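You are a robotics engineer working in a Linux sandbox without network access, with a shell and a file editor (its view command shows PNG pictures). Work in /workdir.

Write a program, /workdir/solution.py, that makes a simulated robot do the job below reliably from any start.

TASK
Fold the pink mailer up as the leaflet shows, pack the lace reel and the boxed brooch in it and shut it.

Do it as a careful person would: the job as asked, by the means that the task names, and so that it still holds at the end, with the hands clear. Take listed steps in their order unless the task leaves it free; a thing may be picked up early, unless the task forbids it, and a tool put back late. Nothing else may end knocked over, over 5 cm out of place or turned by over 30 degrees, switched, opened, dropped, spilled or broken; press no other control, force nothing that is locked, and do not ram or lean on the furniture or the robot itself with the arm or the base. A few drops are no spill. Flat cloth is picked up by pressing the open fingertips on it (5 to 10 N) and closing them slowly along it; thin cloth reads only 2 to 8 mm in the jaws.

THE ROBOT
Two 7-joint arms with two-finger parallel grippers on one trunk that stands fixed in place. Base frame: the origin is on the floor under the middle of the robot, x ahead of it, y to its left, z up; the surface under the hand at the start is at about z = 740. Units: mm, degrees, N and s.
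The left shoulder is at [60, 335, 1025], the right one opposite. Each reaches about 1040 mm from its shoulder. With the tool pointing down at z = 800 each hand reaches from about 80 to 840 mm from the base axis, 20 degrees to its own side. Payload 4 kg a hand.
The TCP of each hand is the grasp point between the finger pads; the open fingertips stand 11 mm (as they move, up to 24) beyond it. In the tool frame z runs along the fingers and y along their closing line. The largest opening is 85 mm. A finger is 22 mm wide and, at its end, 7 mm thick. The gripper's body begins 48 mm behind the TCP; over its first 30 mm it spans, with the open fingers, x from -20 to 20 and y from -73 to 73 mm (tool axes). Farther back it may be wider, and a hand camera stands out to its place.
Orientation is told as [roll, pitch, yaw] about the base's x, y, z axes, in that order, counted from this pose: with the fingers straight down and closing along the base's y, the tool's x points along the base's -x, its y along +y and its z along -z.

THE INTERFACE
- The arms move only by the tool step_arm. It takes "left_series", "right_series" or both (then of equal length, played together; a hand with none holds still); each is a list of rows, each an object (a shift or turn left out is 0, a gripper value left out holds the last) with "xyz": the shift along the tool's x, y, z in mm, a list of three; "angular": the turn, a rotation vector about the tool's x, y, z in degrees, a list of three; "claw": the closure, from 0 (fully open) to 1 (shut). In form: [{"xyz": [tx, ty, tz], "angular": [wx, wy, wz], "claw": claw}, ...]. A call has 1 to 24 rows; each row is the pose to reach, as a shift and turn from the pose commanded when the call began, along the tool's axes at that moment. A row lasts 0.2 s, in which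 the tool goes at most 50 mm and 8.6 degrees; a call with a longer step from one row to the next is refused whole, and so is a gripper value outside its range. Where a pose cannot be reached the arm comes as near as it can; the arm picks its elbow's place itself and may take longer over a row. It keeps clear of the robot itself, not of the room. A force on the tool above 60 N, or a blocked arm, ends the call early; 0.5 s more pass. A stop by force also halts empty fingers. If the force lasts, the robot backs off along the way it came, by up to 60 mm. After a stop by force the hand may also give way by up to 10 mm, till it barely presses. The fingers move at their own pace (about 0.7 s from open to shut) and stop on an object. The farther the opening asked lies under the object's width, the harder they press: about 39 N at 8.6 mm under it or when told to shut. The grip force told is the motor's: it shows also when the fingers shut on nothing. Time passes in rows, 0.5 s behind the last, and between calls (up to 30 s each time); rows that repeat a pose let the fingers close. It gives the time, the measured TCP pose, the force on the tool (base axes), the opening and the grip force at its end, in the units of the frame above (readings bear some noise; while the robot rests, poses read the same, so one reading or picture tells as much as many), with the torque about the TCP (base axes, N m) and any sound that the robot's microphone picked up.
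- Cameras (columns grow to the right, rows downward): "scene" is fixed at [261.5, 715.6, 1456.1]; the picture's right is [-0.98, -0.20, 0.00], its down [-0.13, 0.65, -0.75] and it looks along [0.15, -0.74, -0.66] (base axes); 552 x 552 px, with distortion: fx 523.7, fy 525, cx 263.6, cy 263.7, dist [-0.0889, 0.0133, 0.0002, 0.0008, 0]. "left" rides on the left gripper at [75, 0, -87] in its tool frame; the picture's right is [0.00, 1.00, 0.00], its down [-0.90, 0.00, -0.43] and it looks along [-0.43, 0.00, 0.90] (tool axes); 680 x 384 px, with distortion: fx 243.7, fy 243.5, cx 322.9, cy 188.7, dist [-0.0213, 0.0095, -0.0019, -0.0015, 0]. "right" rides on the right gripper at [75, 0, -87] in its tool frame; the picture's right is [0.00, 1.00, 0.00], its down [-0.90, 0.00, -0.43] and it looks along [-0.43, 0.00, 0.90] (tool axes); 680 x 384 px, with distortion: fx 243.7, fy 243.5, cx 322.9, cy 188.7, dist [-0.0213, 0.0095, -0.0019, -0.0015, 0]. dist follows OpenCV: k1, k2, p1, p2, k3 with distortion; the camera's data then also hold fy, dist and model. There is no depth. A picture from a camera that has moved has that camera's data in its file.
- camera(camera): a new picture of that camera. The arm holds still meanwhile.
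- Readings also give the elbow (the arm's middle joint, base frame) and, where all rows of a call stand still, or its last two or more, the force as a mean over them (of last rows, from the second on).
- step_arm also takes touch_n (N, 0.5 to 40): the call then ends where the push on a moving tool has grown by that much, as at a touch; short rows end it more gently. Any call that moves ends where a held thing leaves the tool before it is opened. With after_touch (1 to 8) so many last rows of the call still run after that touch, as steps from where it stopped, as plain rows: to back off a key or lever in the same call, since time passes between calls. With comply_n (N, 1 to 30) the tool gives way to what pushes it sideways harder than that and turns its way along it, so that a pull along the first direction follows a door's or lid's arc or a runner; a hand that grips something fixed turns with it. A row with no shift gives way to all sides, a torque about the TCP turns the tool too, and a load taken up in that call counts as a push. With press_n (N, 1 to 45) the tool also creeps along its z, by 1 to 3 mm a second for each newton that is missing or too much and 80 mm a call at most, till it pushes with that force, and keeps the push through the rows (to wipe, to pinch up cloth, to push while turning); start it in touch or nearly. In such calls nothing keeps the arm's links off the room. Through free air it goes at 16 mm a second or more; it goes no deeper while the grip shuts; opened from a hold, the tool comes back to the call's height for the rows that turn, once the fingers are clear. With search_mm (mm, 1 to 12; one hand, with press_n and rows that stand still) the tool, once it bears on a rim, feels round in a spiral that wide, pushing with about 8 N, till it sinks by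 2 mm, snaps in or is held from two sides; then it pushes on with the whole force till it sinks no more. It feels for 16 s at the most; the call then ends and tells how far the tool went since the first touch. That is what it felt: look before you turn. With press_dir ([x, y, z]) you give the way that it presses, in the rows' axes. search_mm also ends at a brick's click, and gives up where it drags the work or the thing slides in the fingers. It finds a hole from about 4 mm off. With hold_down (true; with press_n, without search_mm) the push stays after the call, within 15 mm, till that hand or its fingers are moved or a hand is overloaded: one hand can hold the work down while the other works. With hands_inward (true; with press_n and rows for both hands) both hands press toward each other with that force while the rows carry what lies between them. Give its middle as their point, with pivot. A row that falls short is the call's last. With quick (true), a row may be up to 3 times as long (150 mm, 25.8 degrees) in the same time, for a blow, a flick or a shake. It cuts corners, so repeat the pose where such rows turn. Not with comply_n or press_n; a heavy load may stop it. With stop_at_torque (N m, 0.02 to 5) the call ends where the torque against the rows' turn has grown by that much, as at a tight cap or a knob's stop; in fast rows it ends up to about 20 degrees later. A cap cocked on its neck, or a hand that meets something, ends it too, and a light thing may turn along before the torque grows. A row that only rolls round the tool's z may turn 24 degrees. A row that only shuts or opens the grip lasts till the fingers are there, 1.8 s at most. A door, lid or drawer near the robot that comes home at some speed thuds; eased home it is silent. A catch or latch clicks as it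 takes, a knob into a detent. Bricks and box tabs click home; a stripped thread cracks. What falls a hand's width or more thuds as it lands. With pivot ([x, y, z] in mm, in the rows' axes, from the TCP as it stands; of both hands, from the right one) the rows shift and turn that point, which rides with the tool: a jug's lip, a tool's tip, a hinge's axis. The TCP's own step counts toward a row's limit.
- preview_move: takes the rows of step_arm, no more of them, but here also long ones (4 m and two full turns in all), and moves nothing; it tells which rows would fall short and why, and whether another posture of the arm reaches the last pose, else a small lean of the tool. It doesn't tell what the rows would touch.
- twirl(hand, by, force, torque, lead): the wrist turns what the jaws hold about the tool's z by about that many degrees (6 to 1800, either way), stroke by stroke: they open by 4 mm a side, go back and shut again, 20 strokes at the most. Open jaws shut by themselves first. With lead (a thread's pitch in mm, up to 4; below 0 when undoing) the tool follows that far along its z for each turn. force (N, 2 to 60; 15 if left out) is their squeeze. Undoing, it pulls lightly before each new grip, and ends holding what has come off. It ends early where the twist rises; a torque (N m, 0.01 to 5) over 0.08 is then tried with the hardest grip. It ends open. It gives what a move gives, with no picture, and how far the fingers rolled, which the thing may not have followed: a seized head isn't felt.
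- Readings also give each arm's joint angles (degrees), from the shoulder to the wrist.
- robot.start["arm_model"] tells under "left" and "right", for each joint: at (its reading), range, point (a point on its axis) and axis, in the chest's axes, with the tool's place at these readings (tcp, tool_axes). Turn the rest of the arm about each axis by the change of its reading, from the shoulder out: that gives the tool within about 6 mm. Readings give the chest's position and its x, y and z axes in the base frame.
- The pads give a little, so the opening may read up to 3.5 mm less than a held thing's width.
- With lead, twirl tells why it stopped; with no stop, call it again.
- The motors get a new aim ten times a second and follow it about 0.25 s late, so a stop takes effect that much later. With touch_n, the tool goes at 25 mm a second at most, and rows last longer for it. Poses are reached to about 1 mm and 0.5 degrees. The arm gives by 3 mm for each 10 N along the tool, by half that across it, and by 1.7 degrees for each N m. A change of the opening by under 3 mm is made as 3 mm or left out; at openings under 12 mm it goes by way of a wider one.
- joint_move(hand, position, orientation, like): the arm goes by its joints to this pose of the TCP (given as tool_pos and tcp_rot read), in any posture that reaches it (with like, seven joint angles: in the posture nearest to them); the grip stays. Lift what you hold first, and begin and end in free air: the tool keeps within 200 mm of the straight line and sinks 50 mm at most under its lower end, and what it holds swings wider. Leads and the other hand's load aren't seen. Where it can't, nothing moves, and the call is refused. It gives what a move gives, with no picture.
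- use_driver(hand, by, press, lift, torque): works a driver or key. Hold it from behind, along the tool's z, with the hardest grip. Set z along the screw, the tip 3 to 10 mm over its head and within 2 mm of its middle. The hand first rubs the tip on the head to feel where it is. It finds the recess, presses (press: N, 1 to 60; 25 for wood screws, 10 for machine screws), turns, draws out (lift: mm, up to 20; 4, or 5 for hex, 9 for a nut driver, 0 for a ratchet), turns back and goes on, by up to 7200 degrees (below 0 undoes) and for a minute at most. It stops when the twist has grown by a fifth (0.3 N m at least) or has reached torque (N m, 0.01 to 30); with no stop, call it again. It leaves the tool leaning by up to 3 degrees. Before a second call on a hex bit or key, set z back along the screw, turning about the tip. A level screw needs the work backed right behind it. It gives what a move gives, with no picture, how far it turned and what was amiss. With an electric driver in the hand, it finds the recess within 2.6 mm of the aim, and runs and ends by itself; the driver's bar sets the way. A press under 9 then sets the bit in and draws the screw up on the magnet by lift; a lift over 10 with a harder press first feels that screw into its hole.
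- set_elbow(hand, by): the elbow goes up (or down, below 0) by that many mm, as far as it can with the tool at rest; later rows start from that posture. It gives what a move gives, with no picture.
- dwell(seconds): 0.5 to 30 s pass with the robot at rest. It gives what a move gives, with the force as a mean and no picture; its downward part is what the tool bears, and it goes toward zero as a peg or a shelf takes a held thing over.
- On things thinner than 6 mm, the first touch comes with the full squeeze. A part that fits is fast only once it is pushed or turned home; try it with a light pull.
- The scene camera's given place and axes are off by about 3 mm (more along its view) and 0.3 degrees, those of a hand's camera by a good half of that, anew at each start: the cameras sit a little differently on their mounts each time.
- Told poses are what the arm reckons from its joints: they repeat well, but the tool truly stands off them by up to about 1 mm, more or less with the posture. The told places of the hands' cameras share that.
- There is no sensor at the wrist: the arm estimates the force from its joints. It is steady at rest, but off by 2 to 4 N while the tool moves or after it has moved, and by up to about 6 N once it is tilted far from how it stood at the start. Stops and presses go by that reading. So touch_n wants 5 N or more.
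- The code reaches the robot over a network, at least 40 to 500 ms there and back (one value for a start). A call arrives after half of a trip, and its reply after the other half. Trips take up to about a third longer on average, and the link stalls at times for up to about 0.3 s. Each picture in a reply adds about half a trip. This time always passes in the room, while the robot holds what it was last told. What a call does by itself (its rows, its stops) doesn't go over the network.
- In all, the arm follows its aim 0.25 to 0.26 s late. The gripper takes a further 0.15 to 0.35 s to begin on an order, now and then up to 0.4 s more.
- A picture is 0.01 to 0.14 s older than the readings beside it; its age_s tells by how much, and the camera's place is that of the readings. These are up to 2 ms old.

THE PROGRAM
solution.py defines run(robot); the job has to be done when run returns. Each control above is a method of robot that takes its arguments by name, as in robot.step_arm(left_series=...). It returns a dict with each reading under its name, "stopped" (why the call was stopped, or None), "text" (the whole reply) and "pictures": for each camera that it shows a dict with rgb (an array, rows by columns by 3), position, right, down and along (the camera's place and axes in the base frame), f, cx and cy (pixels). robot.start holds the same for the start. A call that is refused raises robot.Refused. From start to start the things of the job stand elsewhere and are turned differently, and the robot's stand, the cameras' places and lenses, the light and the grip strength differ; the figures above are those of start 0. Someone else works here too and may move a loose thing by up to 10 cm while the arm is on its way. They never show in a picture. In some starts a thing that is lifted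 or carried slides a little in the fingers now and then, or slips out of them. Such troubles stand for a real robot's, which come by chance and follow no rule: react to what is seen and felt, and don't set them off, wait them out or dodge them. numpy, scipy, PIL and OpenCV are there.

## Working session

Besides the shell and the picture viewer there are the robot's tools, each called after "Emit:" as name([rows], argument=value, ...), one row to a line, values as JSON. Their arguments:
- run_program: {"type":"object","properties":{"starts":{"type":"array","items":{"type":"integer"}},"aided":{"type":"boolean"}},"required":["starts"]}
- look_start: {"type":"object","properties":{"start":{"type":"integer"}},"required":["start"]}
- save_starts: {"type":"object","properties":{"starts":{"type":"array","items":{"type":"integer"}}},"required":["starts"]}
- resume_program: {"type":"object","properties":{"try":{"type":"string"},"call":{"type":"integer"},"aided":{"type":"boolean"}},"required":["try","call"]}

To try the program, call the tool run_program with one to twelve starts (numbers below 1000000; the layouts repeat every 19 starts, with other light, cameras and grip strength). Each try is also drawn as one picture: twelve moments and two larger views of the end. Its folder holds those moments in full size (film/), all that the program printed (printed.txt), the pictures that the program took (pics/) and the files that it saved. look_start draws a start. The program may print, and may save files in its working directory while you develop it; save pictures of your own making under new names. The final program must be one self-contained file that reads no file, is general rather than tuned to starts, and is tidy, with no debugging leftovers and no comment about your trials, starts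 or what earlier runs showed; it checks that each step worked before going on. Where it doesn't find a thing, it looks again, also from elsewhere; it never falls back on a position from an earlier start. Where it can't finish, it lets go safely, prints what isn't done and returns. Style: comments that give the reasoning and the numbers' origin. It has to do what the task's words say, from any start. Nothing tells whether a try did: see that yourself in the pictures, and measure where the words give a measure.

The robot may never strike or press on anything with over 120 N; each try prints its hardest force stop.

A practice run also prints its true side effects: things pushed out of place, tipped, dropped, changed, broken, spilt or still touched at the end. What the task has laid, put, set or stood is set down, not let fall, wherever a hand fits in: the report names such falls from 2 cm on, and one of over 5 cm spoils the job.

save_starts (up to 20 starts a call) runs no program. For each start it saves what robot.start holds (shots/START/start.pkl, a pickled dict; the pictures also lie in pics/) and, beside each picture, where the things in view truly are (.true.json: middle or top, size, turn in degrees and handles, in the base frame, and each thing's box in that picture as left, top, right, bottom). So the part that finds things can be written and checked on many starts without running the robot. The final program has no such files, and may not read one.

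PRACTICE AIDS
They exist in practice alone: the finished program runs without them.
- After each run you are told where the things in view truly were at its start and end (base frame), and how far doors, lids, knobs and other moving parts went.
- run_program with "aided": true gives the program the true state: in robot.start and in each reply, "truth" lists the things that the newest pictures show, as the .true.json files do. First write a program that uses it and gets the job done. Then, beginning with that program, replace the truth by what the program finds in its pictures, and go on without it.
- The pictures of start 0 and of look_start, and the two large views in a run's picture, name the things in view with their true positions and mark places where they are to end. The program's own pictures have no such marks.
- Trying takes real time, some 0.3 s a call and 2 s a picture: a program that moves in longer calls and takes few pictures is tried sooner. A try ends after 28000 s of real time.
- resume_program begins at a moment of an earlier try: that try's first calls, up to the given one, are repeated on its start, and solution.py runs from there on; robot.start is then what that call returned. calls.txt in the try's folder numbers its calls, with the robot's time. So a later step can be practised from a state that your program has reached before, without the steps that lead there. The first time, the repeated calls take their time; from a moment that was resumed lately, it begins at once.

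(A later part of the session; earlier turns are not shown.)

```bash
cd /workdir && cat solution.py | sed -n 1,520p
```

```text
"""Folds the pink mailer up, packs the lace reel and the boxed brooch in it and shuts it.

The order is the leaflet's: front and back wall up, ears in, side walls up and rolled over the ears,
wings and tuck flap bent, lid shut. A model of the mailer is fitted to the hand cameras' pictures
for its place and its creases' angles, and all moves are laid out in the mailer's own frame.
"""
import contextlib
import re

import cv2
import numpy as np
from scipy.spatial.transform import Rotation

# -------------------------------------------------------------------------------------------------
# Geometry. Units are mm, degrees, N and s. A side s is +1 for the left and -1 for the right.
# -------------------------------------------------------------------------------------------------

LEFT, RIGHT = 1, -1
HAND = {LEFT: 'left', RIGHT: 'right'}
TABLE_Z = 740.0
DOWN = np.diag([-1.0, 1.0, -1.0])  # the tool's axes with the fingers straight down
TIP = 24.0                         # the shut fingertips stand this far beyond the TCP
# Corners of the shut fingertips from their middle: 22 x 14 at the end, 22 x 26 from 6 mm back.
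TIP_CORNERS = np.array([(i * 11, j * y, z) for i in (1, -1) for j in (1, -1)
                        for y, z in ((7, 0), (13, -6))], float)


def vec(*a):
    return np.array(a, float)


def sin(a):
    return np.sin(np.radians(a))


def cos(a):
    return np.cos(np.radians(a))


def wrap(a, period=360.0):
    return (a + period / 2) % period - period / 2


def rx(a):
    return np.array([[1, 0, 0], [0, cos(a), -sin(a)], [0, sin(a), cos(a)]])


def ry(a):
    return np.array([[cos(a), 0, sin(a)], [0, 1, 0], [-sin(a), 0, cos(a)]])


def rz(a):
    return np.array([[cos(a), -sin(a), 0], [sin(a), cos(a), 0], [0, 0, 1]])


def leaning(a):
    """The way along a panel that leans this far from upright toward the robot."""
    return vec(-sin(a), 0, cos(a))


def from_side(s, rise, roll=0, swing=0):
    """Tool axes of a hand that comes from its own side and points `rise` below the level.

    With roll 0 the camera is on top and the jaws close along x; with roll 90 the camera is
    toward the robot. A swing above 0 turns the fingers toward the robot.
    """
    axes = rz(swing) @ rx(-rise) @ ry(-roll) @ np.array([[0, 1, 0], [0, 0, 1], [1, 0, 0.0]])
    mirror = np.diag([1.0, -1.0, 1.0])
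    return axes if s == RIGHT else mirror @ axes @ mirror


def tip_reach(gap):
    """How far the fingertips stand beyond the TCP: they swing on 57 mm links, from 24 mm when shut
    to 11 when open."""
    return TIP - 30.3 * (0.997 - np.sqrt(1 - ((gap / 2 + 4.5) / 57.15) ** 2))


def wrist_room(s, waypoint):
    """Distance of the wrist's centre (309.5 mm behind the TCP) from the shoulder. The elbow's
    range keeps it between 243 and 735 mm."""
    return np.linalg.norm(waypoint[0] - 309.5 * waypoint[1][:, 2] - vec(60, s * 335, 1025))


class Frame:
    """A place on the table with a heading. The mailer's has its origin under the middle of the
    base panel and its x toward the lid."""

    def __init__(self, x, y, yaw):
        self.x, self.y, self.yaw = float(x), float(y), float(yaw)
        self.origin, self.axes = vec(x, y, TABLE_Z), rz(yaw)

    def point(self, p):
        return self.origin + np.asarray(p, float) @ self.axes.T

    def local(self, p):
        return (np.asarray(p, float) - self.origin) @ self.axes

    def tip(self, p, axes, gap=0, at=(0, 0, TIP)):
        """Waypoint (TCP, tool axes, opening) that puts the tool's point `at` on this frame's p."""
        axes = self.axes @ axes
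        return self.point(p) - axes @ vec(*at), axes, gap

    def touch(self, p, normal, axes, off=0.0):
        """Waypoint with the shut fingertips' middle abreast of p, and their nearest corner `off`
        in front of the plane through p with this normal."""
        normal = vec(*normal)
        return self.tip(vec(*p) + normal * (off + np.max(-(TIP_CORNERS @ axes.T) @ normal)), axes)

    def shifted(self, x, y, yaw=0):
        return Frame(*self.point((x, y, 0))[:2], self.yaw + yaw)

    def offset(self, other):
        """Distance and difference of heading to another frame."""
        return np.hypot(self.x - other.x, self.y - other.y), abs(wrap(self.yaw - other.yaw))


# -------------------------------------------------------------------------------------------------
# The mailer's pattern, measured on rectified pictures of the flat blank.
# -------------------------------------------------------------------------------------------------

CARD = 2.8        # thickness; the creases lie at half of it
END_X = 51.6      # creases of the front and the back wall
SIDE_Y = 83.2     # creases of the side walls
EAR_Y = 79.8      # creases of the ears
WING_Y = 72.0     # creases of the lid's wings
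LID = 99.4        # from the lid's crease to the tuck flap's
HINGE = np.array([52.0, 0, 63.2])  # the lid's crease once the back wall stands


def make_pattern():
    """name -> (parent, point on the crease, crease axis, outline on the flat blank)."""
    def strip(x0, x1, y):
        return [(x0, -y), (x1, -y), (x1, y), (x0, y)]

    ear = [(54.5, EAR_Y), (112, EAR_Y), (111, 103.5), (96.5, 128), (58.5, 128), (54.5, 124)]
    wing = [(116.5, WING_Y), (121, 90), (131, 105), (143, 117), (157, 127), (187, 127), (206, WING_Y)]
    tuck = [(214.2, 69), (255, 69), (266, 64), (270.4, 53)]
    pattern = {
        'base': (None, None, None, strip(-END_X, END_X, SIDE_Y)),
        'front': ('base', (-END_X, 0), (0, 1), strip(-113.5, -END_X, EAR_Y)),
        'back': ('base', (END_X, 0), (0, -1), strip(END_X, 114.8, EAR_Y)),
        'lid': ('back', (114.8, 0), (0, -1), strip(114.8, 214.2, WING_Y)),
        'tuck': ('lid', (214.2, 0), (0, -1), tuck + [(x, -y) for x, y in tuck[::-1]]),
    }
    for s in HAND:
        for name, parent, crease, outline in (
                ('back ear', 'back', EAR_Y, ear),
                ('front ear', 'front', EAR_Y, [(-x, y) for x, y in ear]),
                ('wing', 'lid', WING_Y, wing),
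                ('outer', 'base', SIDE_Y, [(-53, SIDE_Y), (53, SIDE_Y), (53, 146.3), (-53, 146.3)]),
                ('top', ('outer', s), 146.3, [(-49, 146.3), (49, 146.3), (49, 153), (-49, 153)]),
                ('inner', ('top', s), 153, [(-48.5, 153), (48.5, 153), (46, 214.5), (-46, 214.5)])):
            pattern[name, s] = (parent, (0, s * crease), (s, 0), [(x, s * y) for x, y in outline])
    return pattern


PATTERN = make_pattern()


def fold(angles):
    """name -> (rotation, shift) from the flat blank to the mailer's frame at these crease angles."""
    placed = {'base': (np.eye(3), vec(0, 0, CARD / 2))}
    for name, (parent, point, axis, _) in PATTERN.items():
        if parent is not None:
            turn, shift = placed[parent]
            angle = angles.get(name, 0.0)
            bend, point = rx(axis[0] * angle) @ ry(axis[1] * angle), vec(*point, 0)
            placed[name] = (turn @ bend, shift + turn @ (point - bend @ point))
    return placed


def along_outline(outline, step):
    """Points round a polygon, about `step` apart, corners included."""
    corners = np.array(outline, float)
    return np.vstack([np.linspace(a, b, int(np.linalg.norm(b - a) / step) + 1, endpoint=False)
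                      for a, b in zip(corners, np.roll(corners, -1, 0))])


# The rims of both faces of each panel, which is all that a silhouette can be made of.
RIMS = [(name, np.c_[points, np.full(len(points), z)])
        for name, points in ((n, along_outline(p[3], 4.0)) for n, p in PATTERN.items())
        for z in (CARD / 2, -CARD / 2)]


def rim_points(frame, angles):
    """RIMS in the base frame, for a mailer at this place with these crease angles."""
    placed = fold(angles)
    return frame.point(np.vstack([p @ placed[n][0].T + placed[n][1] for n, p in RIMS]))


# -------------------------------------------------------------------------------------------------
# Vision
# -------------------------------------------------------------------------------------------------

class View:
    """A picture with its camera. Colours are judged against the green of the table top in the
    same picture, since exposure and colour cast differ between cameras."""

    def __init__(self, picture, mount=np.zeros(6)):
        self.told = (np.asarray(picture['position'], float),
                     np.array([picture[k] for k in ('right', 'down', 'along')], float))
        self.remount(mount)
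        self.focal = vec(picture['f'], picture.get('fy', picture['f']))
        self.centre = vec(picture['cx'], picture['cy'])
        self.lens = picture.get('dist', np.zeros(5))
        self.rgb = cv2.GaussianBlur(np.asarray(picture['rgb'], np.float32), (0, 0), 0.7)
        red, self.green, blue = np.moveaxis(self.rgb, -1, 0)
        # The table is the greenest large thing in any view; the grippers are darker than 45.
        lit = self.green > min(45, np.median(self.green))
        ratio = red / (self.green + 1)
        table = np.median(self.rgb[lit & (ratio <= np.percentile(ratio[lit], 5) + 0.08)], 0) + 1
        # Zero on the table in light or shade, and linear in the pixel, so blur doesn't shift edges.
        self.red = red - self.green * float(table[0] / table[1])
        self.redness = self.red / (self.green + 10)
        yellowness = (self.green * float(table[2] / table[1]) - blue) / (self.green + 10)
        # Redness is 0 +- 0.04 on the table, about 0.15 on white and 0.35 or more on the card (less
        # where red is overexposed). The wooden floor is as red as the card, but much yellower; and
        # where green is overexposed too, the table turns white.
        self.table = (self.redness < 0.075) & (self.green > 0.33 * table[1])
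        self.pink = ((self.redness > np.where(red > 240, 0.1, 0.22)) & (red > 0.4 * table[0])
                     & (yellowness < 0.1 * self.redness) & (self.green < 248))

    def remount(self, mount):
        """Correct the told place by a shift along and a turn about the camera's own axes."""
        self.position = self.told[0] + mount[:3] @ self.told[1]
        self.axes = rx(mount[3]) @ ry(mount[4]) @ rz(mount[5]) @ self.told[1]

    def project(self, points):
        """Pixels of base-frame points; those behind the camera land far outside the picture."""
        p = (np.asarray(points, float) - self.position) @ self.axes.T
        x, y = np.moveaxis(p[..., :2] / np.maximum(p[..., 2:], 5.0), -1, 0)
        k1, k2, p1, p2, k3 = self.lens
        r2 = x * x + y * y
        near = np.minimum(1.0, 3.0 / (r2 + 1e-9))  # the lens model ends at the picture's corners
        r2 = r2 * near
        radial = 1 + r2 * (k1 + r2 * (k2 + r2 * k3))
        u = x * radial + 2 * p1 * x * y * near + p2 * (r2 + 2 * x * x * near)
        v = y * radial + p1 * (r2 + 2 * y * y * near) + 2 * p2 * x * y * near
        return np.clip(np.stack([u, v], -1) * self.focal + self.centre, -8000, 8000)

    def sample(self, image, pixels):
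        """The image at these pixels (a 2-d array of them); 0 outside the picture."""
        return cv2.remap(np.asarray(image, np.float32), pixels.astype(np.float32), None, cv2.INTER_LINEAR)

    def plan(self, image, x, y, z):
        """The image as it lies on the level plane at height z, at these grids of x and y."""
        return self.sample(image, self.project(np.dstack([x, y, np.full(x.shape, z)])))


def rings_of(pixels):
    """The rim's pixels, split into one ring for each face of each panel."""
    return np.split(pixels, np.cumsum([len(p) for _, p in RIMS])[:-1])


def cover(view, pixels, scale):
    """Mask of what the mailer with these rim pixels covers, at this scale of the picture."""
    mask = np.zeros([int(scale * n) for n in view.green.shape], np.uint8)
    rings = rings_of(pixels)
    for upper, lower in zip(rings[::2], rings[1::2]):
        hull = cv2.convexHull(np.round(8 * scale * np.vstack([upper, lower])).astype(np.int32))
        cv2.fillConvexPoly(mask, hull, 1, shift=3)
    return mask


def silhouette(view, pixels):
    """Which of the rim's pixels lie on the mailer's silhouette, and their outward normals."""
    height, width = view.green.shape
    mask, rings = cover(view, pixels, 2), rings_of(pixels)  # twice as fine: an edge is 2 pixels wide
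    tangent = np.vstack([np.roll(r, -1, 0) - np.roll(r, 1, 0) for r in rings])
    normal = tangent[:, ::-1] * (1, -1) / (np.linalg.norm(tangent, axis=1, keepdims=True) + 1e-9)
    steps = vec(-4, -0.8, 0.8, 4)[:, None]
    covered = view.sample(mask, 2 * (pixels[:, None] + steps * normal[:, None])) > 0.5
    flip = ~covered[:, :2].any(1) & covered[:, 2]
    edge = flip | ~covered[:, 2:].any(1) & covered[:, 1]
    edge &= (pixels > 4).all(1) & (pixels < (width - 5, height - 5)).all(1)
    normal[flip] *= -1
    return np.flatnonzero(edge), normal[edge]


def card_edges(view, pixels, normals, reach):
    """For each pixel, how far along its normal the nearest step from card to table lies (else nan)."""
    steps = np.arange(-reach - 3, reach + 3.01, 0.5)
    line = pixels[:, None] + steps[:, None] * normals[:, None]
    red, pink, table = (view.sample(image, line) for image in (view.red, view.pink, view.table))
    # The step is where the profile crosses the mean of its values 2.5 pixels to either side.
    excess = red[:, 5:-5] - (red[:, :-10] + red[:, 10:]) / 2
    clean = (pink[:, :-10] > 0.5) & (table[:, 10:] > 0.5)
    crossing = clean[:, :-1] & (excess[:, :-1] >= 0) & (excess[:, 1:] < 0)
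    where = steps[5:-6] + 0.5 * excess[:, :-1] / np.maximum(excess[:, :-1] - excess[:, 1:], 1e-6)
    where = np.where(crossing, where, np.inf)
    nearest = where[np.arange(len(where)), np.abs(where).argmin(1)]
    return np.where(np.isfinite(nearest), nearest, np.nan)


def fit_outline(views, draw, guess, spread, reaches=(14, 10, 7, 4, 3, 2, 2)):
    """Fit parameters so that the mailer's silhouette lies on the edges between card and table.

    draw(parameters) gives the rim's pixels in each view; guess and spread are the prior; reaches
    are the search widths in pixels. Returns parameters, their spread and the number of points hit.
    """
    prior, p = np.diag(1 / np.square(spread)), guess.copy()
    for reach in reaches:
        moved = [draw(p + step) for step in 0.1 * np.eye(len(p))]
        slopes, misses = [np.zeros((0, len(p)))], [np.zeros(0)]
        for k, (view, pixels) in enumerate(zip(views, draw(p))):
            index, normals = silhouette(view, pixels)
            if len(index):
                misses.append(card_edges(view, pixels[index], normals, reach))
                slopes.append(np.stack([((m[k] - pixels)[index] * normals).sum(1) / 0.1 for m in moved], 1))
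        slopes, misses = np.vstack(slopes), np.concatenate(misses)
        slopes, misses = slopes[~np.isnan(misses)], misses[~np.isnan(misses)]
        step = np.zeros(len(p))
        for _ in range(6):  # Cauchy weights; neighbours on an edge count as a quarter each
            weight = 0.25 / (1 + ((misses - slopes @ step) / (0.3 * reach)) ** 2)
            information = slopes.T @ (weight[:, None] * slopes) + prior
            step = np.linalg.solve(information, slopes.T @ (weight * misses) + prior @ (guess - p))
        p += step
    return p, np.sqrt(np.diag(np.linalg.inv(information))), int((np.abs(misses - slopes @ step) < 1).sum())


def fit_area(views, draw, guess, spread):
    """Rough fit from far off: step each parameter while the mailer covers more card and less table."""
    evidence = [1.0 * view.pink - view.table for view in views]

    def score(p):  # a step of one spread has to win 30 pixels
        covered = sum(e[cover(view, pixels, 1) > 0].sum() for e, view, pixels in zip(evidence, views, draw(p)))
        return covered - 30 * np.abs((p - guess) / spread).sum()

    p, best = guess, score(guess)
    for size in (4, 2, 1, 0.5):
        before = -np.inf
        while best > before:
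            before = best
            for step in size * np.diag(spread):
                best, p = max((best, p), *((score(q), q) for q in (p + step, p - step)), key=lambda c: c[0])
    return p


class Sighting:
    """The mailer's place, and the angles of the creases in `free` (name -> spread), from pictures.
    `sway` is the spread of its place beforehand."""

    def __init__(self, views, frame, angles, free=None, sway=6):
        free = free or {}

        def draw(p):
            points = rim_points(Frame(*p[:3]), {**angles, **dict(zip(free, p[3:]))})
            return [view.project(points) for view in views]

        spread = vec(sway, sway, sway / 2, *free.values())
        rough = fit_area(views, draw, vec(frame.x, frame.y, frame.yaw, *(angles.get(n, 0) for n in free)), spread)
        p, spread, self.support = fit_outline(views, draw, rough, spread)
        self.frame = Frame(*p[:3])
        self.angles = {**angles, **dict(zip(free, p[3:]))}
        self.spread = dict(zip(['x', 'y', 'yaw', *free], spread))


def calibrate(views, frame):
    """The hand cameras' mounts and the flat blank's place, from views (side -> list) taken with
    different turns of the wrists: a mount's error turns with the wrist, and the blank stays."""
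    def mounts(p):
        return {LEFT: p[3:9], RIGHT: p[9:15]}

    def draw(p):
        points = rim_points(Frame(*p[:3]), {})
        for s in HAND:
            for view in views[s]:
                view.remount(mounts(p)[s])
        return [view.project(points) for s in HAND for view in views[s]]

    mount_spread = [2.0] * 3 + [0.2] * 3  # as the robot's description gives it
    p, _, support = fit_outline([view for s in HAND for view in views[s]], draw,
                                vec(frame.x, frame.y, frame.yaw, *[0] * 12), vec(10, 10, 5, *2 * mount_spread))
    return mounts(p), Frame(*p[:3]), support


def table_grid(step):
    """x and y of a grid over all of the table that the hands can reach."""
    return np.meshgrid(np.arange(100, 900, step), np.arange(-700, 700, step), indexing='ij')


def find_blank(views):
    """Rough place of the flat blank: its outline is matched with a plan of card against table."""
    step, half = 5.0, 62
    x, y = table_grid(step)
    plan = np.clip(sum(v.plan(1.0 * v.pink - v.table, x, y, TABLE_Z + CARD) for v in views), -1, 1)
    plan = np.pad(plan, half)
    best = (-np.inf, None)
    for yaw in range(0, 360, 4):
        shape = np.zeros((2 * half + 1, 2 * half + 1), np.float32)
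        for _, _, _, outline in PATTERN.values():
            corners = np.array(outline, float) @ rz(yaw)[:2, :2].T / step + half
            cv2.fillConvexPoly(shape, np.round(8 * corners[:, ::-1]).astype(np.int32), 1, shift=3)
        shape = 2 * shape - cv2.dilate(shape, np.ones((11, 11)))  # card +1, a band round it -1
        score = cv2.matchTemplate(plan, shape, cv2.TM_CCORR) / np.abs(shape).sum()
        cell = np.unravel_index(score.argmax(), score.shape)
        if score[cell] > best[0]:
            best = (score[cell], Frame(x[cell], y[cell], wrap(yaw)))
    return best[1] if best[0] > 0.5 else None


def find_table_edge(views):
    """x of the table's near edge as a line (slope, intercept) over y, from views straight above it."""
    x, y = table_grid(2.0)
    found = []
    for view in views:
        top = view.plan(view.table, x, y, TABLE_Z) > 0.5
        # Pieces of the table are large; stray greenish spots on the floor or the stand are not.
        _, labels, stats, _ = cv2.connectedComponentsWithStats(
            cv2.morphologyEx(top.astype(np.uint8), cv2.MORPH_OPEN, np.ones((7, 7))))
        top = (labels > 0) & (stats[labels, cv2.CC_STAT_AREA] > 6000)
        beyond = view.plan(~view.pink, x, y, TABLE_Z) > 0.5  # in view, and not the card's overhang
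        found += [(y[i, j], x[i, j]) for j, i in enumerate(top.argmax(0))
                  if i >= 8 and beyond[i - 8:i - 2, j].all() and abs(y[i, j] - view.position[1]) < 350]
    if len(found) < 80:
        return None
    y, x = np.array(found).T
    near = np.abs(x - np.percentile(x, 30)) < 20
    for width in (10, 5, 3):
        line = np.polyfit(y[near], x[near], 1)
        near = np.abs(np.polyval(line, y) - x) < width
        if near.sum() < 80:
            return None
    return line


ITEM_WIDTH, ITEM_HEIGHT = 54.0, 18.0  # both the reel and the brooch's box
ITEM_SCORE = 0.6                      # their outlines score 0.65 to 0.9, anything else under 0.55


def fit_item(view, x, y, z, shape, reach=14):
    """(score, Frame) of the 'round' or 'square' top at height z near x, y. Both tops are lighter
    than their sides, the table and the card; a score of 1 is a strong step all round."""
    margin = reach + 42
    gx, gy = np.meshgrid(x + np.arange(-margin, margin + 1), y + np.arange(-margin, margin + 1), indexing='ij')
    grey = cv2.GaussianBlur(view.plan(view.rgb.mean(2), gx, gy, z), (0, 0), 0.8)
    light = np.log(grey + 10) - 0.2 * np.log(270 - grey)  # the second term brings out steps near white
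    slope = np.stack(np.gradient(light))
    slope /= np.linalg.norm(slope, axis=0) + 0.02  # so that a shadow's edge can't outweigh the rest
    if shape == 'round':
        normals = np.c_[cos(np.arange(0, 360, 5)), sin(np.arange(0, 360, 5))]
        points, yaws = ITEM_WIDTH / 2 * normals, [0]
    else:
        normals = np.repeat([(1, 0), (0, 1), (-1, 0), (0, -1)], 18, 0)
        points = ITEM_WIDTH / 2 * normals + np.tile(np.linspace(-24, 24, 18), 4)[:, None] * normals[:, ::-1]
        yaws = range(-45, 45, 2)
    best = (-1.0, None)
    for yaw in yaws:
        turn = rz(yaw)[:2, :2].T
        corners = np.round(points @ turn).astype(int) + 42
        score = sum(-np.tensordot(n, slope[:, i:i + 2 * reach + 1, j:j + 2 * reach + 1], 1)
                    for (i, j), n in zip(corners, normals @ turn)) / len(points)
        i, j = np.unravel_index(score.argmax(), score.shape)
        if score[i, j] > best[0]:
            best = (score[i, j], Frame(x + i - reach, y + j - reach, yaw))
    return best


def find_rose(view, item):
    """x and y of the rose on this thing's top; the origin if there is none. Unlike the outline, it
    shows in the hand's shade too. It covers 75 mm2 or more, with a redness of 0.5 or more."""
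    x, y = np.meshgrid(item.x + np.arange(-22, 23), item.y + np.arange(-22, 23))
    red = view.plan(np.clip(view.redness, 0, 0.9) * (view.green > 15), x, y, TABLE_Z + ITEM_HEIGHT)
    rose = red > max(0.3, 0.7 * np.percentile(red, 99))
    return vec(x[rose].mean(), y[rose].mean()) if rose.sum() > 20 else vec(0, 0)


def find_items(views):
    """shape -> Frame of the reel and the brooch's box where they lie on the table. Both bear a
    small rose, and unlike the leaflet's drawings they have bare table round them."""
    def ring(inner, outer):
        radius = np.hypot(*np.mgrid[-outer:outer + 1:2, -outer:outer + 1:2])
        inside = (radius >= inner) & (radius <= outer)
        return inside / inside.sum()

    x, y = table_grid(2.0)
    z = TABLE_Z + ITEM_HEIGHT
    best = {}
    for view in views:
        red = view.plan(np.clip(view.redness, 0, 0.8) * (view.green > 45), x, y, z)
        rose = cv2.filter2D(red, -1, ring(0, 4)) - cv2.filter2D(red, -1, ring(14, 18))
        bare = cv2.filter2D(view.plan(view.table, x, y, z), -1, ring(44, 60))
        card = cv2.filter2D(view.plan(view.pink, x, y, z), -1, ring(34, 40))
        peak = (rose > 0.1) & (rose == cv2.dilate(rose, np.ones((21, 21))))
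        for i, j in np.argwhere(peak & (bare > 0.3) & (card < 0.3)):
            score, place, shape = max(((*fit_item(view, x[i, j], y[i, j], z, shape), shape)
                                       for shape in ('round', 'square')), key=lambda fit: fit[0])
            if score > best.get(shape, (ITEM_SCORE,))[0]:
                best[shape] = (score, place)
    return {shape: place for shape, (_, place) in best.items()}


# -------------------------------------------------------------------------------------------------
# Arms
# -------------------------------------------------------------------------------------------------

class Failed(Exception):
    """A step didn't work and can't be put right."""


class Slipped(Exception):
    """The thing being carried has left the jaws."""


class Arms:
    """Moves by absolute waypoints (TCP, tool axes, opening); a None in one keeps the last value."""

    def __init__(self, robot):
        self.robot, self.now = robot, robot.start
        self.aim = {s: self.pose(s) for s in HAND}  # the commanded poses, which rows count from
        self.strained = set()  # hands whose commanded pose is only estimated, after a push
        self.mounts = {s: np.zeros(6) for s in HAND}
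        self.clicks = 0

    def pose(self, s):
        turn = Rotation.from_euler('xyz', self.now[HAND[s] + '_tcp_rot'], degrees=True)
        return vec(*self.now[HAND[s] + '_tool_pos']), turn.as_matrix() @ DOWN

    def force(self, s):
        return vec(*self.now[HAND[s] + '_force'])
```

```bash
cd /workdir && cat solution.py | sed -n 520,1060p
```

```text
        return vec(*self.now[HAND[s] + '_force'])

    def gap(self, s):
        return self.now[HAND[s] + '_finger_gap']

    def squeeze(self, s):
        return self.now[HAND[s] + '_finger_force']

    def joints(self, s):
        return self.now[HAND[s] + '_joint angles']

    def load(self, s):
        return np.linalg.norm(self.force(s))

    def miss(self, s):
        return np.linalg.norm(self.pose(s)[0] - self.aim[s][0])

    def settle(self, s):
        """In free air, and after a stop, the measured pose is the commanded one."""
        self.aim[s] = self.pose(s)
        self.strained.discard(s)

    def note(self, reply):
        self.now = reply
        self.clicks += str(reply.get('heard', '')).count('click')

    def view(self, s):
        return View(self.robot.camera(camera=HAND[s])['pictures'][HAND[s]], self.mounts[s])

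    def wait(self, seconds):
        self.note(self.robot.dwell(seconds=seconds))

    def grip(self, s, gap):
        """In a call of its own, so that the fingers are there before the arm goes on."""
        self.move({s: [(None, None, gap)] * 2})

    def release(self, s, gap):
        """Open, and end a push, so that the hand doesn't dive when it comes free."""
        self.move({s: [(*self.pose(s), gap)] * 3})

    def press(self, s, newtons, rows=3, hold=True, turn=np.eye(3)):
        """Bear straight down; with hold the push stays while the other hand works."""
        position, axes = self.aim[s]
        self.play({s: [(position, turn @ axes, None)] * rows}, press_n=newtons, hold_down=hold,
                  press_dir=(axes.T @ vec(0, 0, -1)).tolist())
        self.settle(s)
        self.strained.add(s)
        if hold:  # the arm gives 3 mm for 10 N
            self.aim[s] = self.aim[s][0] - 0.3 * self.force(s) * (0.5, 0.5, 1), turn @ axes

    def move(self, paths, mm=45, deg=8.4, **options):
        """Play each hand's waypoints together, leg by leg, at most mm and deg to a row of 0.2 s.
        Returns False if a touch ended the move."""
        rows = {s: [] for s in paths}
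        last = dict(self.aim)
        for k in range(max(map(len, paths.values()))):
            legs, count = {}, 1
            for s, path in paths.items():
                position, axes, gap = path[min(k, len(path) - 1)]
                position = last[s][0] if position is None else position
                axes = last[s][1] if axes is None else axes
                shift, turn = position - last[s][0], Rotation.from_matrix(last[s][1].T @ axes).as_rotvec()
                legs[s], last[s] = (*last[s], shift, turn, gap), (position, axes)
                size = max(np.linalg.norm(shift) / mm, np.degrees(np.linalg.norm(turn)) / deg)
                count = max(count, int(np.ceil(size - 1e-6)))
            for s, (position, axes, shift, turn, gap) in legs.items():
                rows[s] += [(position + f * shift, axes @ Rotation.from_rotvec(f * turn).as_matrix(), gap)
                            for f in np.arange(1, count + 1) / count]
        return self.play(rows, **options)

    def play(self, rows, carrying=False, **options):
        for first in range(0, max(map(len, rows.values())), 24):
            series = {}
            for s, path in rows.items():
                origin, start = self.aim[s]
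                series[HAND[s] + '_series'] = [
                    {'xyz': ((position - origin) @ start).tolist(),
                     'angular': Rotation.from_matrix(start.T @ axes).as_rotvec(degrees=True).tolist(),
                     **({} if gap is None else {'claw': float(np.clip(1 - gap / 85, 0, 1))})}
                    for position, axes, gap in path[first:first + 24]]
                self.aim[s] = path[first:first + 24][-1][:2]
            self.note(self.robot.step_arm(**series, **options))
            stopped = self.now['stopped'] or ''
            short = re.search(r'out of reach.*?row (\d+).*?short by ([\d.]+) mm', self.now['text'])
            for s in rows:
                if stopped or short or (s in self.strained and self.load(s) < 6):
                    self.settle(s)
            if 'held thing' in stopped and carrying:
                raise Slipped
            # The rest still has to be played if only a flap has passed between the jaws, or if a
            # joint's stop has kept a hand a few mm from one row.
            if 'held thing' in stopped or (short and not stopped and float(short.group(2)) < 12):
                row = re.search(r'row (\d+)', stopped) or short
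                first += int(row.group(1)) - bool(stopped) if row else 0
                return self.move({s: path[first:] for s, path in rows.items()}, carrying=carrying, **options)
            if stopped and 'touch_n' in options:
                return False
            if stopped or short:
                raise Failed(stopped or 'a hand cannot reach its place')
            if 'press_n' not in options and any(self.load(s) < 6 and self.miss(s) > 25 for s in rows):
                raise Failed('a hand did not get where it was sent')
        return True

    def take_posture(self, s, position, axes, joints):
        """Go there in the posture nearest to these joint angles, or stay if the robot finds no way."""
        turn = Rotation.from_matrix(axes @ DOWN.T).as_euler('xyz', degrees=True)
        with contextlib.suppress(self.robot.Refused):
            self.note(self.robot.joint_move(hand=HAND[s], position=position.tolist(),
                                            orientation=turn.tolist(), like=list(joints)))
            self.settle(s)


# -------------------------------------------------------------------------------------------------
# The job
#
# A crease of this card gives at about 0.16 N m. Let go, it keeps 0.52 of the angle that it was bent
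# to, or 0.59 if it was held there for a few seconds; friction lets it rest up to 14 degrees lower.
# So flaps that have to stay square by themselves are bent to 160 or 170 degrees. The mailer weighs
# next to nothing: one hand always holds it down while the other folds.
# Places are in the mailer's frame, and come from its pattern and the size of the fingers.
# -------------------------------------------------------------------------------------------------

UP = (0, 0, 1)
# Joint angles for a hand from above and from the side: the elbow is up and a little inward, and the
# wrist is bent backward. Bent forward, the last joint's stop would force the elbow out to the wall.
POSTURE_ABOVE = (44, 26, 41, 85, 162, -93, 0)
POSTURE_SIDE = (5, 46, 40, 115, 108, -84, -13)
# For a hand close in front of the robot, with the wrist bent forward: that keeps the elbow off the mast.
POSTURE_NEAR = (25, 20, -40, 110, 15, 65, 110)
ROOM = (258, 705)   # wanted range of wrist_room: the elbow's range less a margin
SURVEY = ((400, 200), (520, 330), (340, 300), (560, 150))  # x and y of the posts to search from
PIVOT = 45          # x of the centre of the smallest circle round the blank (radius 235)
OVERHANG_X = 87     # base's middle behind the table's edge: the front wall overhangs by 26 mm
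# The robot's plate is level with the table and ends at x = 163. No hand fits between it and an edge
# nearer than NEAREST_EDGE; the blank then stays on the top, with room for a finger before it.
NEAREST_EDGE, FLUSH_X = 215, 143
# Rise, roll and swing of a hand that holds the back wall down: 13 mm clear of the upright base.
BEHIND = (45, 0, 40)
ITEM_NAME = {'round': 'lace reel', 'square': 'boxed brooch'}
# x and |y| at which the things are set down, side by side. The lid's wings hang down beside them at
# |y| = 65. The jaws round the brooch need room, so they hold it ahead of the reel, at GRIP_X from its
# middle. Being let go from a tilt, both end about 3 mm farther inward.
SLOT = {'round': (20, 29), 'square': (-10, 35)}
GRIP_X = {'round': 0, 'square': -11}
STRADDLE = 50       # opening with which the jaws reach about 45 mm down both the lid and its tuck flap
# The open hand's outermost points from the TCP: fingertips, links, camera and the block behind it.
HAND_CORNERS = np.array([(0, y * s, z) for s in HAND for y, z in ((50, 10), (73, -25), (73, -60))]
                        + [(70, 0, -85), (102, 0, -100), (-55, 0, -100)], float)


class Job:
    """The steps. Each returns whether its check shows that it worked."""

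    def __init__(self, robot):
        self.arms = Arms(robot)
        self.start_views = [View(picture) for picture in robot.start['pictures'].values()]
        self.frame = None      # the mailer's place
        self.angles = {}       # its creases, as last seen or expected
        self.edge = None       # the table's near edge
        self.overhang = True   # whether there is room for the blank to overhang it
        self.items = {}        # shape -> Frame
        self.lifter = RIGHT    # the hand that lifts the front edge; the other one holds
        self.closer = LEFT     # the hand that shuts the lid; the reel is packed on its side
        self.tuck_bend = 113   # the tuck flap's tip clears the front wall from 106 degrees on

    # -- Postures ---------------------------------------------------------------------------------

    def side_post(self, s):
        """Waypoint from which this hand's camera sees the whole mailer."""
        return self.frame.tip((-10, s * 215, 100), from_side(s, 40, 0, -8))

    def bend_wrist(self, s, posture, axes=DOWN):
        """Take up this posture if the wrist is bent the other way. The hand swings wide and may sink
        by 50 mm, so that is done high above the upright lid; and elsewhere if the robot finds no way."""
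        arms, z = self.arms, TABLE_Z + 315
        if arms.joints(s)[5] * posture[5] > 0:
            return
        near = vec(*self.frame.point((0, s * 150, 0))[:2], z) if self.frame else vec(400, arms.pose(s)[0][1], z)
        posts = [near] + [vec(x, s * y, z) for x, y in SURVEY]
        for start, end in zip([near] + posts, posts):
            arms.move({s: [(start, None, None)]})
            arms.take_posture(s, end, axes, posture)
            if arms.joints(s)[5] * posture[5] > 0:
                return
        raise Failed('the %s wrist could not be turned over' % HAND[s])

    def mind_wrist(self, s):
        """An upright hand is nearly in line with its forearm, and may have come out bent forward."""
        self.bend_wrist(s, POSTURE_SIDE, from_side(s, 60, 45))

    def mind_elbow(self, s):
        """At the side post, take up the posture again if the elbow has wandered off."""
        if np.abs(np.subtract(self.arms.joints(s), POSTURE_SIDE))[[2, 5]].max() > 18:
            self.arms.take_posture(s, *self.side_post(s)[:2], POSTURE_SIDE)

    # -- Looking ----------------------------------------------------------------------------------

    def sight(self, sides, free=None):
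        """Update the mailer's place and the free creases from these hands' cameras. One view shows
        about 100 points of its outline. With too few, or few for a mailer that seems to have been
        moved, the hands look again from higher up."""
        arms, guess = self.arms, self.frame
        for look in range(3):
            if look:
                arms.move({s: [(arms.aim[s][0] + vec(0, 0, 50), None, None)] for s in sides})
            seen = Sighting([arms.view(s) for s in sides], guess, self.angles, free)
            if seen.support >= (40 if seen.frame.offset(self.frame)[0] < 15 else 80):
                self.frame, self.angles = seen.frame, seen.angles
                return seen
            guess = seen.frame
        raise Failed('the mailer is not to be seen')

    def sight_creases(self, s, free):
        """Update only the creases, where the mailer is held and too little of it shows to place it by."""
        self.angles = Sighting([self.arms.view(s)], self.frame, self.angles, free, sway=1.5).angles
        return self.angles

    def look_down(self, x, y, middle=0):
        """Both cameras' views from high up, y to either side of the middle. With the hands pitched
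        back, they look almost straight down and see the table's edge too."""
        arms, axes, z = self.arms, ry(18) @ DOWN, TABLE_Z + 290
        for s in HAND:
            self.bend_wrist(s, POSTURE_ABOVE, axes)
        arms.move({s: [(vec(*arms.aim[s][0][:2], z), None, 85), (vec(x, middle + s * y, z), axes, 85)] for s in HAND})
        return [arms.view(s) for s in HAND]

    def survey(self):
        """Find the blank, the table's edge and the two things."""
        views, blank = list(self.start_views), None
        for x, y in SURVEY:
            above = self.look_down(x, y)
            views += above
            blank = find_blank(above) or find_blank(views)
            self.edge = find_table_edge(above) if self.edge is None else self.edge
            self.items = {**self.items, **find_items(above)}
            if len(self.items) < 2:
                self.items = {**find_items(self.start_views), **self.items}
            if blank and self.edge is not None and len(self.items) == 2:
                self.frame = Sighting(above, blank, {}).frame
                return True
        raise Failed('the blank, the table edge, the reel or the brooch was not found')

    # -- Bringing the blank to the table's edge ---------------------------------------------------

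    @staticmethod
    def corner(frame, sx, sy, clearance, z):
        """Waypoint with the upright fingertips in the notch between an ear and a side wall."""
        axes = frame.axes.T @ DOWN
        half = (TIP_CORNERS[::2] @ axes.T).max(0)
        return frame.tip((sx * (53 + half[0] + clearance), sy * (128 + half[1] + clearance), z), axes)

    def plan_stroke(self, goal):
        """(corners by side, frames to pass) of the stroke that turns the blank nearest to the goal.

        Two fingers in opposite notches cage the blank. It is first slid to where it can turn
        clear of the things and with both fingers over the table, and then turned."""
        yaw = wrap(self.frame.yaw - goal.yaw)
        # The blank's circle and half a thing's diagonal make 275 mm.
        x = np.polyval(self.edge, goal.y) + 160
        places = [place for place in (Frame(x, goal.y + y, goal.yaw) for y in (0, 35, -35))
                  if place.y == goal.y or all(place.offset(item)[0] > 275 for item in self.items.values())]

        def between(a, b):
            count = int(max(a.offset(b)[0] / 22, a.offset(b)[1] / 6)) + 1
            return [Frame(a.x + f * (b.x - a.x), a.y + f * (b.y - a.y), a.yaw + f * wrap(b.yaw - a.yaw))
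                    .shifted(-PIVOT, 0) for f in np.arange(1, count + 1) / count]

        def possible(corners, frames):
            for frame in frames:
                at = {s: self.corner(frame, *corners[s], 1.5, 0) for s in HAND}
                if at[LEFT][0][1] - at[RIGHT][0][1] < 70 or not all(  # the arms must not cross
                        ROOM[0] < wrist_room(s, at[s]) < ROOM[1]
                        and at[s][0][0] > np.polyval(self.edge, at[s][0][1]) + 8 for s in HAND):
                    return False
< truncated lines 275-298 >
...   return None
        self.frame = seen.frame
        return views

    def move_apart(self, goals):
        """Both hands to these waypoints, passing each other 220 mm apart: the wrists touch at 125."""
        def spread(at):
            more = max(220 - (at[LEFT][0][1] - at[RIGHT][0][1]), 0) / 2
            return {s: (at[s][0] + vec(0, s * more, 0), at[s][1], 0) for s in HAND}

        stops = spread(self.arms.aim), spread(goals), goals
        self.arms.move({s: [stop[s] for stop in stops] for s in HAND})

    def place_blank(self):
        """Slide the blank between the two things and square to the table's edge. Where there is room
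        its front wall overhangs, since card this thin is hard to get hold of on the bare top."""
        arms = self.arms
        ys = np.arange(-200, 201, 2.0)  # far from both things, but near the robot's middle
        room = np.min([np.abs(ys - item.y) for item in self.items.values()], 0)
        y = ys[np.argmax(np.minimum(room, 320) - 0.2 * np.abs(ys))]
        self.lifter = RIGHT if y > 0 else LEFT  # the far hand, which has room for its wrist
        edge = np.polyval(self.edge, y)
        self.overhang = edge > NEAREST_EDGE
        goal = Frame(edge + (OVERHANG_X if self.overhang else FLUSH_X), y, -np.degrees(np.arctan(self.edge[0])))
        # The cage leaves the blank a play of 7 mm and 4 degrees. As a rule it trails on the far side,
        # so the fingers aim short; if it ends too near, they aim that much farther out.
        beyond = -6
        for _ in range(8):
            before, (corners, _) = self.frame, self.plan_stroke(goal.shifted(beyond, 0))
            self.move_apart({s: self.corner(before, *corners[s], 9, 110) for s in HAND})
            if not self.sight_blank() or self.frame.offset(before)[0] > 15 or self.frame.offset(before)[1] > 6:
                continue
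            planned, (corners, frames) = corners, self.plan_stroke(goal.shifted(beyond, 0))
            if corners != planned:
                self.move_apart({s: self.corner(self.frame, *corners[s], 9, 110) for s in HAND})
            stops = [(self.frame, 9, 60), (self.frame, 9, 8), (self.frame, 9, -0.5), (self.frame, 5, -0.5),
                     (self.frame, 1.5, -0.5), *[(frame, 1.5, -0.5) for frame in frames],
                     (frames[-1], 1.5, -0.5), (frames[-1], 9, 0), (frames[-1], 9, 30), (frames[-1], 9, 120)]
            arms.move({s: [self.corner(f, *corners[s], clearance, z) for f, clearance, z in stops] for s in HAND})
            self.frame = frames[-1]
            views = self.sight_blank()
            x, y, _ = goal.local(self.frame.origin)
            if views and abs(x) < 20 and abs(y) < 15 and self.frame.offset(goal)[1] < 7:
                if abs(x) < 8:
                    return self.calibrate_cameras(views)
                beyond = max(beyond - x, -6)
        raise Failed('the blank could not be brought to the table edge')

    def calibrate_cameras(self, views):
        """The folds need the mailer's place to about 1.5 mm; a camera's mount alone is off by more."""
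        arms = self.arms
        arms.move({s: [self.frame.tip((20, s * 170, 130), from_side(s, 50))] for s in HAND})
        mounts, frame, support = calibrate({s: [views[s], arms.view(s)] for s in HAND}, self.frame)
        if support < 400:  # of about 750: it has been moved between the views
            self.survey()
            return False
        arms.mounts, self.frame = mounts, frame
        return True

    # -- The back wall and the front wall ---------------------------------------------------------

    def lifting(self, x, z, lean):
        """Waypoint of the lifter's shut fingers, with the tips' edge that faces the card at x, z.
        They lean back, so that the card's edge rests on them, and stay clear of its thumb notch."""
        return self.frame.tip((x, self.lifter * 26, z), ry(-lean) @ DOWN, at=(-11, 0, TIP))

    def holding(self, x, y, z, slant=(52, 90, 8)):
        """Waypoint of the other hand's shut fingers, z above the table and y to their own side."""
        s = -self.lifter
        return self.frame.touch((x, s * y, z), UP, from_side(s, *slant))

    def crease_back(self):
        """Hold the back wall down, swing the base up by the overhanging edge, and tip the blank
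        back on its base: the back wall and the lid then stand off the table."""
        arms, lifter, holder = self.arms, self.lifter, -self.lifter
        reach = END_X + 113.5  # from the back crease to the front edge

        def under_edge(angle, lean):  # 20 mm deep, and 3 mm into the card so that it grips
            x = END_X - reach * cos(angle) + 20 * sin(lean) / cos(lean) + 3
            return self.lifting(x, reach * sin(angle) - 20, lean)

        def on_face(angle, lean):
            return self.lifting(END_X - 146 * cos(angle) - CARD / 2 * sin(angle), 146 * sin(angle), lean)

        def on_top(angle, radius=140):
            place = (END_X + 4 - radius * cos(angle), lifter * 26, radius * sin(angle) + 4)
            return self.frame.tip(place, DOWN, at=(11, 0, TIP))

        self.bend_wrist(lifter, POSTURE_NEAR)
        if not self.overhang:
            return self.crease_on_table()
        arms.move({holder: [self.holding(92, y, z, BEHIND) for y, z in ((60, 60), (10, 25), (10, 5))],
                   lifter: [self.lifting(x, z, 12) for x, z in ((-128, 50), (-122, 25), (-119, -20))]})
        arms.press(holder, 20)
        arms.move({lifter: [under_edge(*stop) for stop in ((0, 12), (4, 12), (10, 12), (20, 14), (32, 18))]}, mm=25)
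        arms.move({lifter: [under_edge(45, 22), *(on_face(angle, 24) for angle in (60, 75, 88, 96, 96, 96, 96)),
                            on_face(80, 20), on_face(62, 16), on_face(45, 12), self.lifting(-75, 165, 0)]})
        arms.move({holder: [self.holding(92, 40, 35, BEHIND), self.holding(60, 150, 130)],
                   lifter: [self.lifting(-75, 165, 0), on_top(70, 165)]})
        arms.move({lifter: [*(on_top(angle) for angle in (56, 42, 28, 14, 3)), self.lifting(-60, 130, 0)]})
        self.angles['back'] = 40
        return self.sight(HAND, {'back': 10, 'lid': 5, 'front': 5}).angles['back'] > 22

    def crease_on_table(self):
        """The same with no overhang. One open pad pushes on the front edge with about 9 N and lifts it
        by friction. It may slip, but each lift leaves the edge a little higher, until the pad goes
        under it. The jaws then pinch the front wall and set the base down, which creases that wall too."""
        arms, s, holder = self.arms, self.lifter, -self.lifter
        reach = END_X + 113.5

        def pad(angle, radius, lean, gap=85):
            """The near pad's tip at this angle and radius about the back crease's foot."""
            place = vec(END_X, s * 40, -0.3) + radius * leaning(90 - angle)
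            return self.frame.tip(place, ry(-lean) @ from_side(s, 90), gap, at=(0, s * gap / 2, tip_reach(gap)))

        def on_wall(angle, gap=0, z=30):
            """The jaws round the upright front wall, z above its crease, with the base at this angle."""
            place = vec(END_X, s * 40, z + CARD / 2) + 2 * END_X * leaning(90 - angle)
            return self.frame.tip(place, from_side(s, 90), gap)

        retreat = [self.holding(92, 10, 12, BEHIND), self.holding(92, 40, 35, BEHIND), self.holding(60, 150, 130)]
        arms.move({holder: [self.holding(92, y, z, BEHIND) for y, z in ((60, 60), (10, 25), (10, 5))],
                   s: [pad(angle, radius, 3) for angle, radius in ((28, 200), (12, 180), (3, reach + 9))]})
        arms.press(holder, 30)
        # The lean keeps the far pad off the base; the hand turns with the card, or the edge would roll off.
        for peak, lean, push in ((24, 3, 7), (30, 8, 7.5), (34, 13, 8)):
            arms.move({s: [pad(3, reach + 9, lean), pad(0, reach + 5, lean), pad(0, reach - push, lean)]}, mm=5)
            angles = (2, *range(6, peak, 4), peak, peak, peak)
            arms.move({s: [pad(angle, reach - push, lean - angle) for angle in angles]}, mm=3)
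            arms.move({s: [pad(0.45 * peak, reach - push / 2, lean - 0.45 * peak),
                           pad(0.3 * peak, reach + 9, lean)]}, mm=6)
        arms.move({s: [pad(3, reach + 12, 22), pad(1, reach + 5, 22), pad(1, 153, 22)]}, mm=10)
        stops = ((6, 150, 22), (14, 148, 22), (28, 145, 22), (42, 143, 22, 70), (60, 144, 22, 60),
                 (75, 140, 14, 45), (89, 134, 0, 30))
        arms.move({s: [pad(*stop) for stop in stops] + [on_wall(90)]}, mm=20)
        if not self.pinched(s):
            arms.move({s: [on_wall(90, 85), on_wall(60, 85, 100)], holder: retreat})
            self.sight(HAND, {'back': 10})
            return False
        arms.wait(2)
        arms.move({s: [on_wall(angle) for angle in (75, 60, 48)]}, mm=20)
        arms.move({holder: retreat})
        arms.move({s: [on_wall(angle) for angle in (36, 24, 12, 1)]}, mm=20)
        arms.move({s: [on_wall(0, 60)] * 3 + [on_wall(0, 60, 100), self.lifting(-60, 130, 0)]})
        self.frame = self.frame.shifted(20, 0)  # the wall springs back against the near pad
        self.angles.update({'back': 40, 'front': 44})
        return self.sight(HAND, {'back': 10, 'lid': 5, 'front': 10}).angles['back'] > 22

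    def fold_front(self):
        """Hold the base down and bend the front wall far over. Its ears land on the side walls and
        are bent outward, which takes about 17 N. It has to end between 85 and 91 degrees, or the
        inner side walls catch on its ears or on itself: 3 s at the peak leave it near 89."""
        arms, lifter, holder = self.arms, self.lifter, -self.lifter

        def under_edge(angle):
            return self.lifting(-END_X - 62 * cos(angle) + 9, 62 * sin(angle) - 20, 12)

        def on_face(angle, rise=80, radius=52, deeper=0):
            place = vec(-END_X - radius * cos(angle), lifter * 26, CARD / 2 + radius * sin(angle) - deeper)
            axes = ry(-8) @ from_side(lifter, rise, 90)
            return self.frame.touch(place, (-sin(angle), 0, -cos(angle)), axes, CARD / 2)

        self.bend_wrist(lifter, POSTURE_NEAR)
        first = 0 if self.overhang else 26
        arms.move({holder: [self.holding(24, y, z) for y, z in ((60, 60), (15, 25), (15, 5))],
                   lifter: [self.lifting(x, z, 12) for x, z in ((-120, 80), (-122, 20), (-119, 62 * sin(first) - 20))]})
        arms.press(holder, 30)
        arms.move({lifter: [under_edge(angle) for angle in (0, 0, 8, 16, 26, 38, 50) if angle >= first]}, mm=20)
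        arms.move({lifter: [on_face(65, 90, 44), on_face(80, 88, 48), on_face(100, 85, 50), on_face(120),
                            on_face(140, 78, deeper=2)]}, mm=25)
        arms.move({lifter: [on_face(152, 78, deeper=8), *[on_face(160, 78, deeper=10)] * 15,
                            on_face(150), on_face(135)]}, mm=6)
        arms.move({lifter: [*(on_face(angle) for angle in (110, 90, 70)),
                            self.frame.tip((-85, lifter * 26, 90), from_side(lifter, 80, 90))]})
        self.mind_wrist(lifter)
        arms.move({lifter: [self.frame.tip((-20, lifter * 130, 140), from_side(lifter, 60, 45), 50)]})
        self.angles.update({'front': 92, ('front ear', LEFT): -42, ('front ear', RIGHT): -42})
        return self.sight([lifter], {'front': 15, 'back': 10}).angles['front'] > 70

    def pinched(self, s):
        """Shut the jaws, and tell whether one thickness of card is between them."""
        self.arms.move({s: [(None, None, 0)] * 5})
        return 1.5 < self.arms.gap(s) < 5

    def bear_down(self, s, newtons=20):
        """Press the mailer on the table by a pinched wall. The pads slide from about the grip force
        on, unless a fingertip stands on the base. The push tips the hand up by a degree, which
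        would lift the far side, so the hand dips against that."""
        if self.arms.pose(s)[0][2] > TABLE_Z + 30:
            newtons = min(newtons, 0.65 * self.arms.squeeze(s))
        self.arms.press(s, newtons, turn=rx(s * newtons / 18))

    def hold_back_wall(self):
        """Slide the open jaws over the back wall's flat ear, raise the wall and pinch it. That hand
        then holds the mailer, and keeps the wall square, which the side wall needs to roll over.
        The inner fingertip stands on the base; at this slant the hand's body just clears the side
        flap, and its camera the wing."""
        arms, s, holder = self.arms, self.lifter, -self.lifter

        def astride(angle, x, y, gap, z=32):
            axes = ry(90 - angle) @ from_side(s, 23)
            return self.frame.tip((END_X + x, s * y, z), axes, gap, at=(0, 0, tip_reach(gap)))

        arms.move({s: [self.frame.tip((20, s * 150, 120), from_side(s, 45, 15), 50),
                       self.frame.tip((76, s * 170, 90), from_side(s, 30, -18), 50), astride(70, 28, 150, 50)],
                   holder: [self.holding(20, 18, 14), self.holding(-24, 30, 12), self.holding(-24, 30, 4)]})
        arms.press(holder, 20)
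        arms.move({s: [astride(70, 28, 90, 50)]})
        arms.move({s: [astride(74, 5, 88, 50), astride(80, -12, 76, 50), astride(90, -21, 66, 50)]}, mm=15)
        arms.move({s: [astride(90, -14, 66, 34, 24), astride(90, -6, 66, 18, 17), astride(90, 0, 66, 0, 13)]})
        if not self.pinched(s):
            arms.grip(s, 50)
            arms.move({s: [astride(90, 0, 150, 50)]})
            self.sight([s], {'back': 10})
            return False
        arms.move({holder: [self.holding(-22, 60, 60),
                            self.frame.tip((20, holder * 150, 130), from_side(holder, 45, 45, 8))]})
        self.angles['back'] = 90
        return True

    def move_in(self):
        """Drag the mailer from the edge to where both wrists have room to come from the sides."""
        arms, s, old = self.arms, self.lifter, self.frame
        self.frame = Frame(max(np.polyval(self.edge, old.y) + 120, 430), old.y, 0)
        position, axes = arms.pose(s)
        end = self.frame.point(old.local(position)), self.frame.axes @ old.axes.T @ axes
        arms.move({s: [(position + vec(0, 0, 1.5), axes, 0), (end[0] + vec(0, 0, 1.5), end[1], 0), (*end, 0)],
                   -s: [(None, None, 0), self.side_post(-s)]}, mm=30)
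        self.bear_down(s)
        self.sight([-s], {'front': 10, 'lid': 5})
        return 1.5 < arms.gap(s) < 5

    # -- Ears and side walls ----------------------------------------------------------------------

    def swing_flap(self, s, end, crease_y, z, axes, peak, start_x=84, longer=0, hold=0):
        """Carry a flap of the wall at this end (+1 back, -1 front) round its upright crease with the
        shut fingers, and go out the same way: farther out, its tip would catch on the pads.
        A crease yields to 5 N, so more than that at the peak tells that the fingers got stuck."""
        arms = self.arms

        def at(x, y, higher=0):
            return self.frame.tip((end * x, s * y, z + higher), axes)

        def behind(angle):
```

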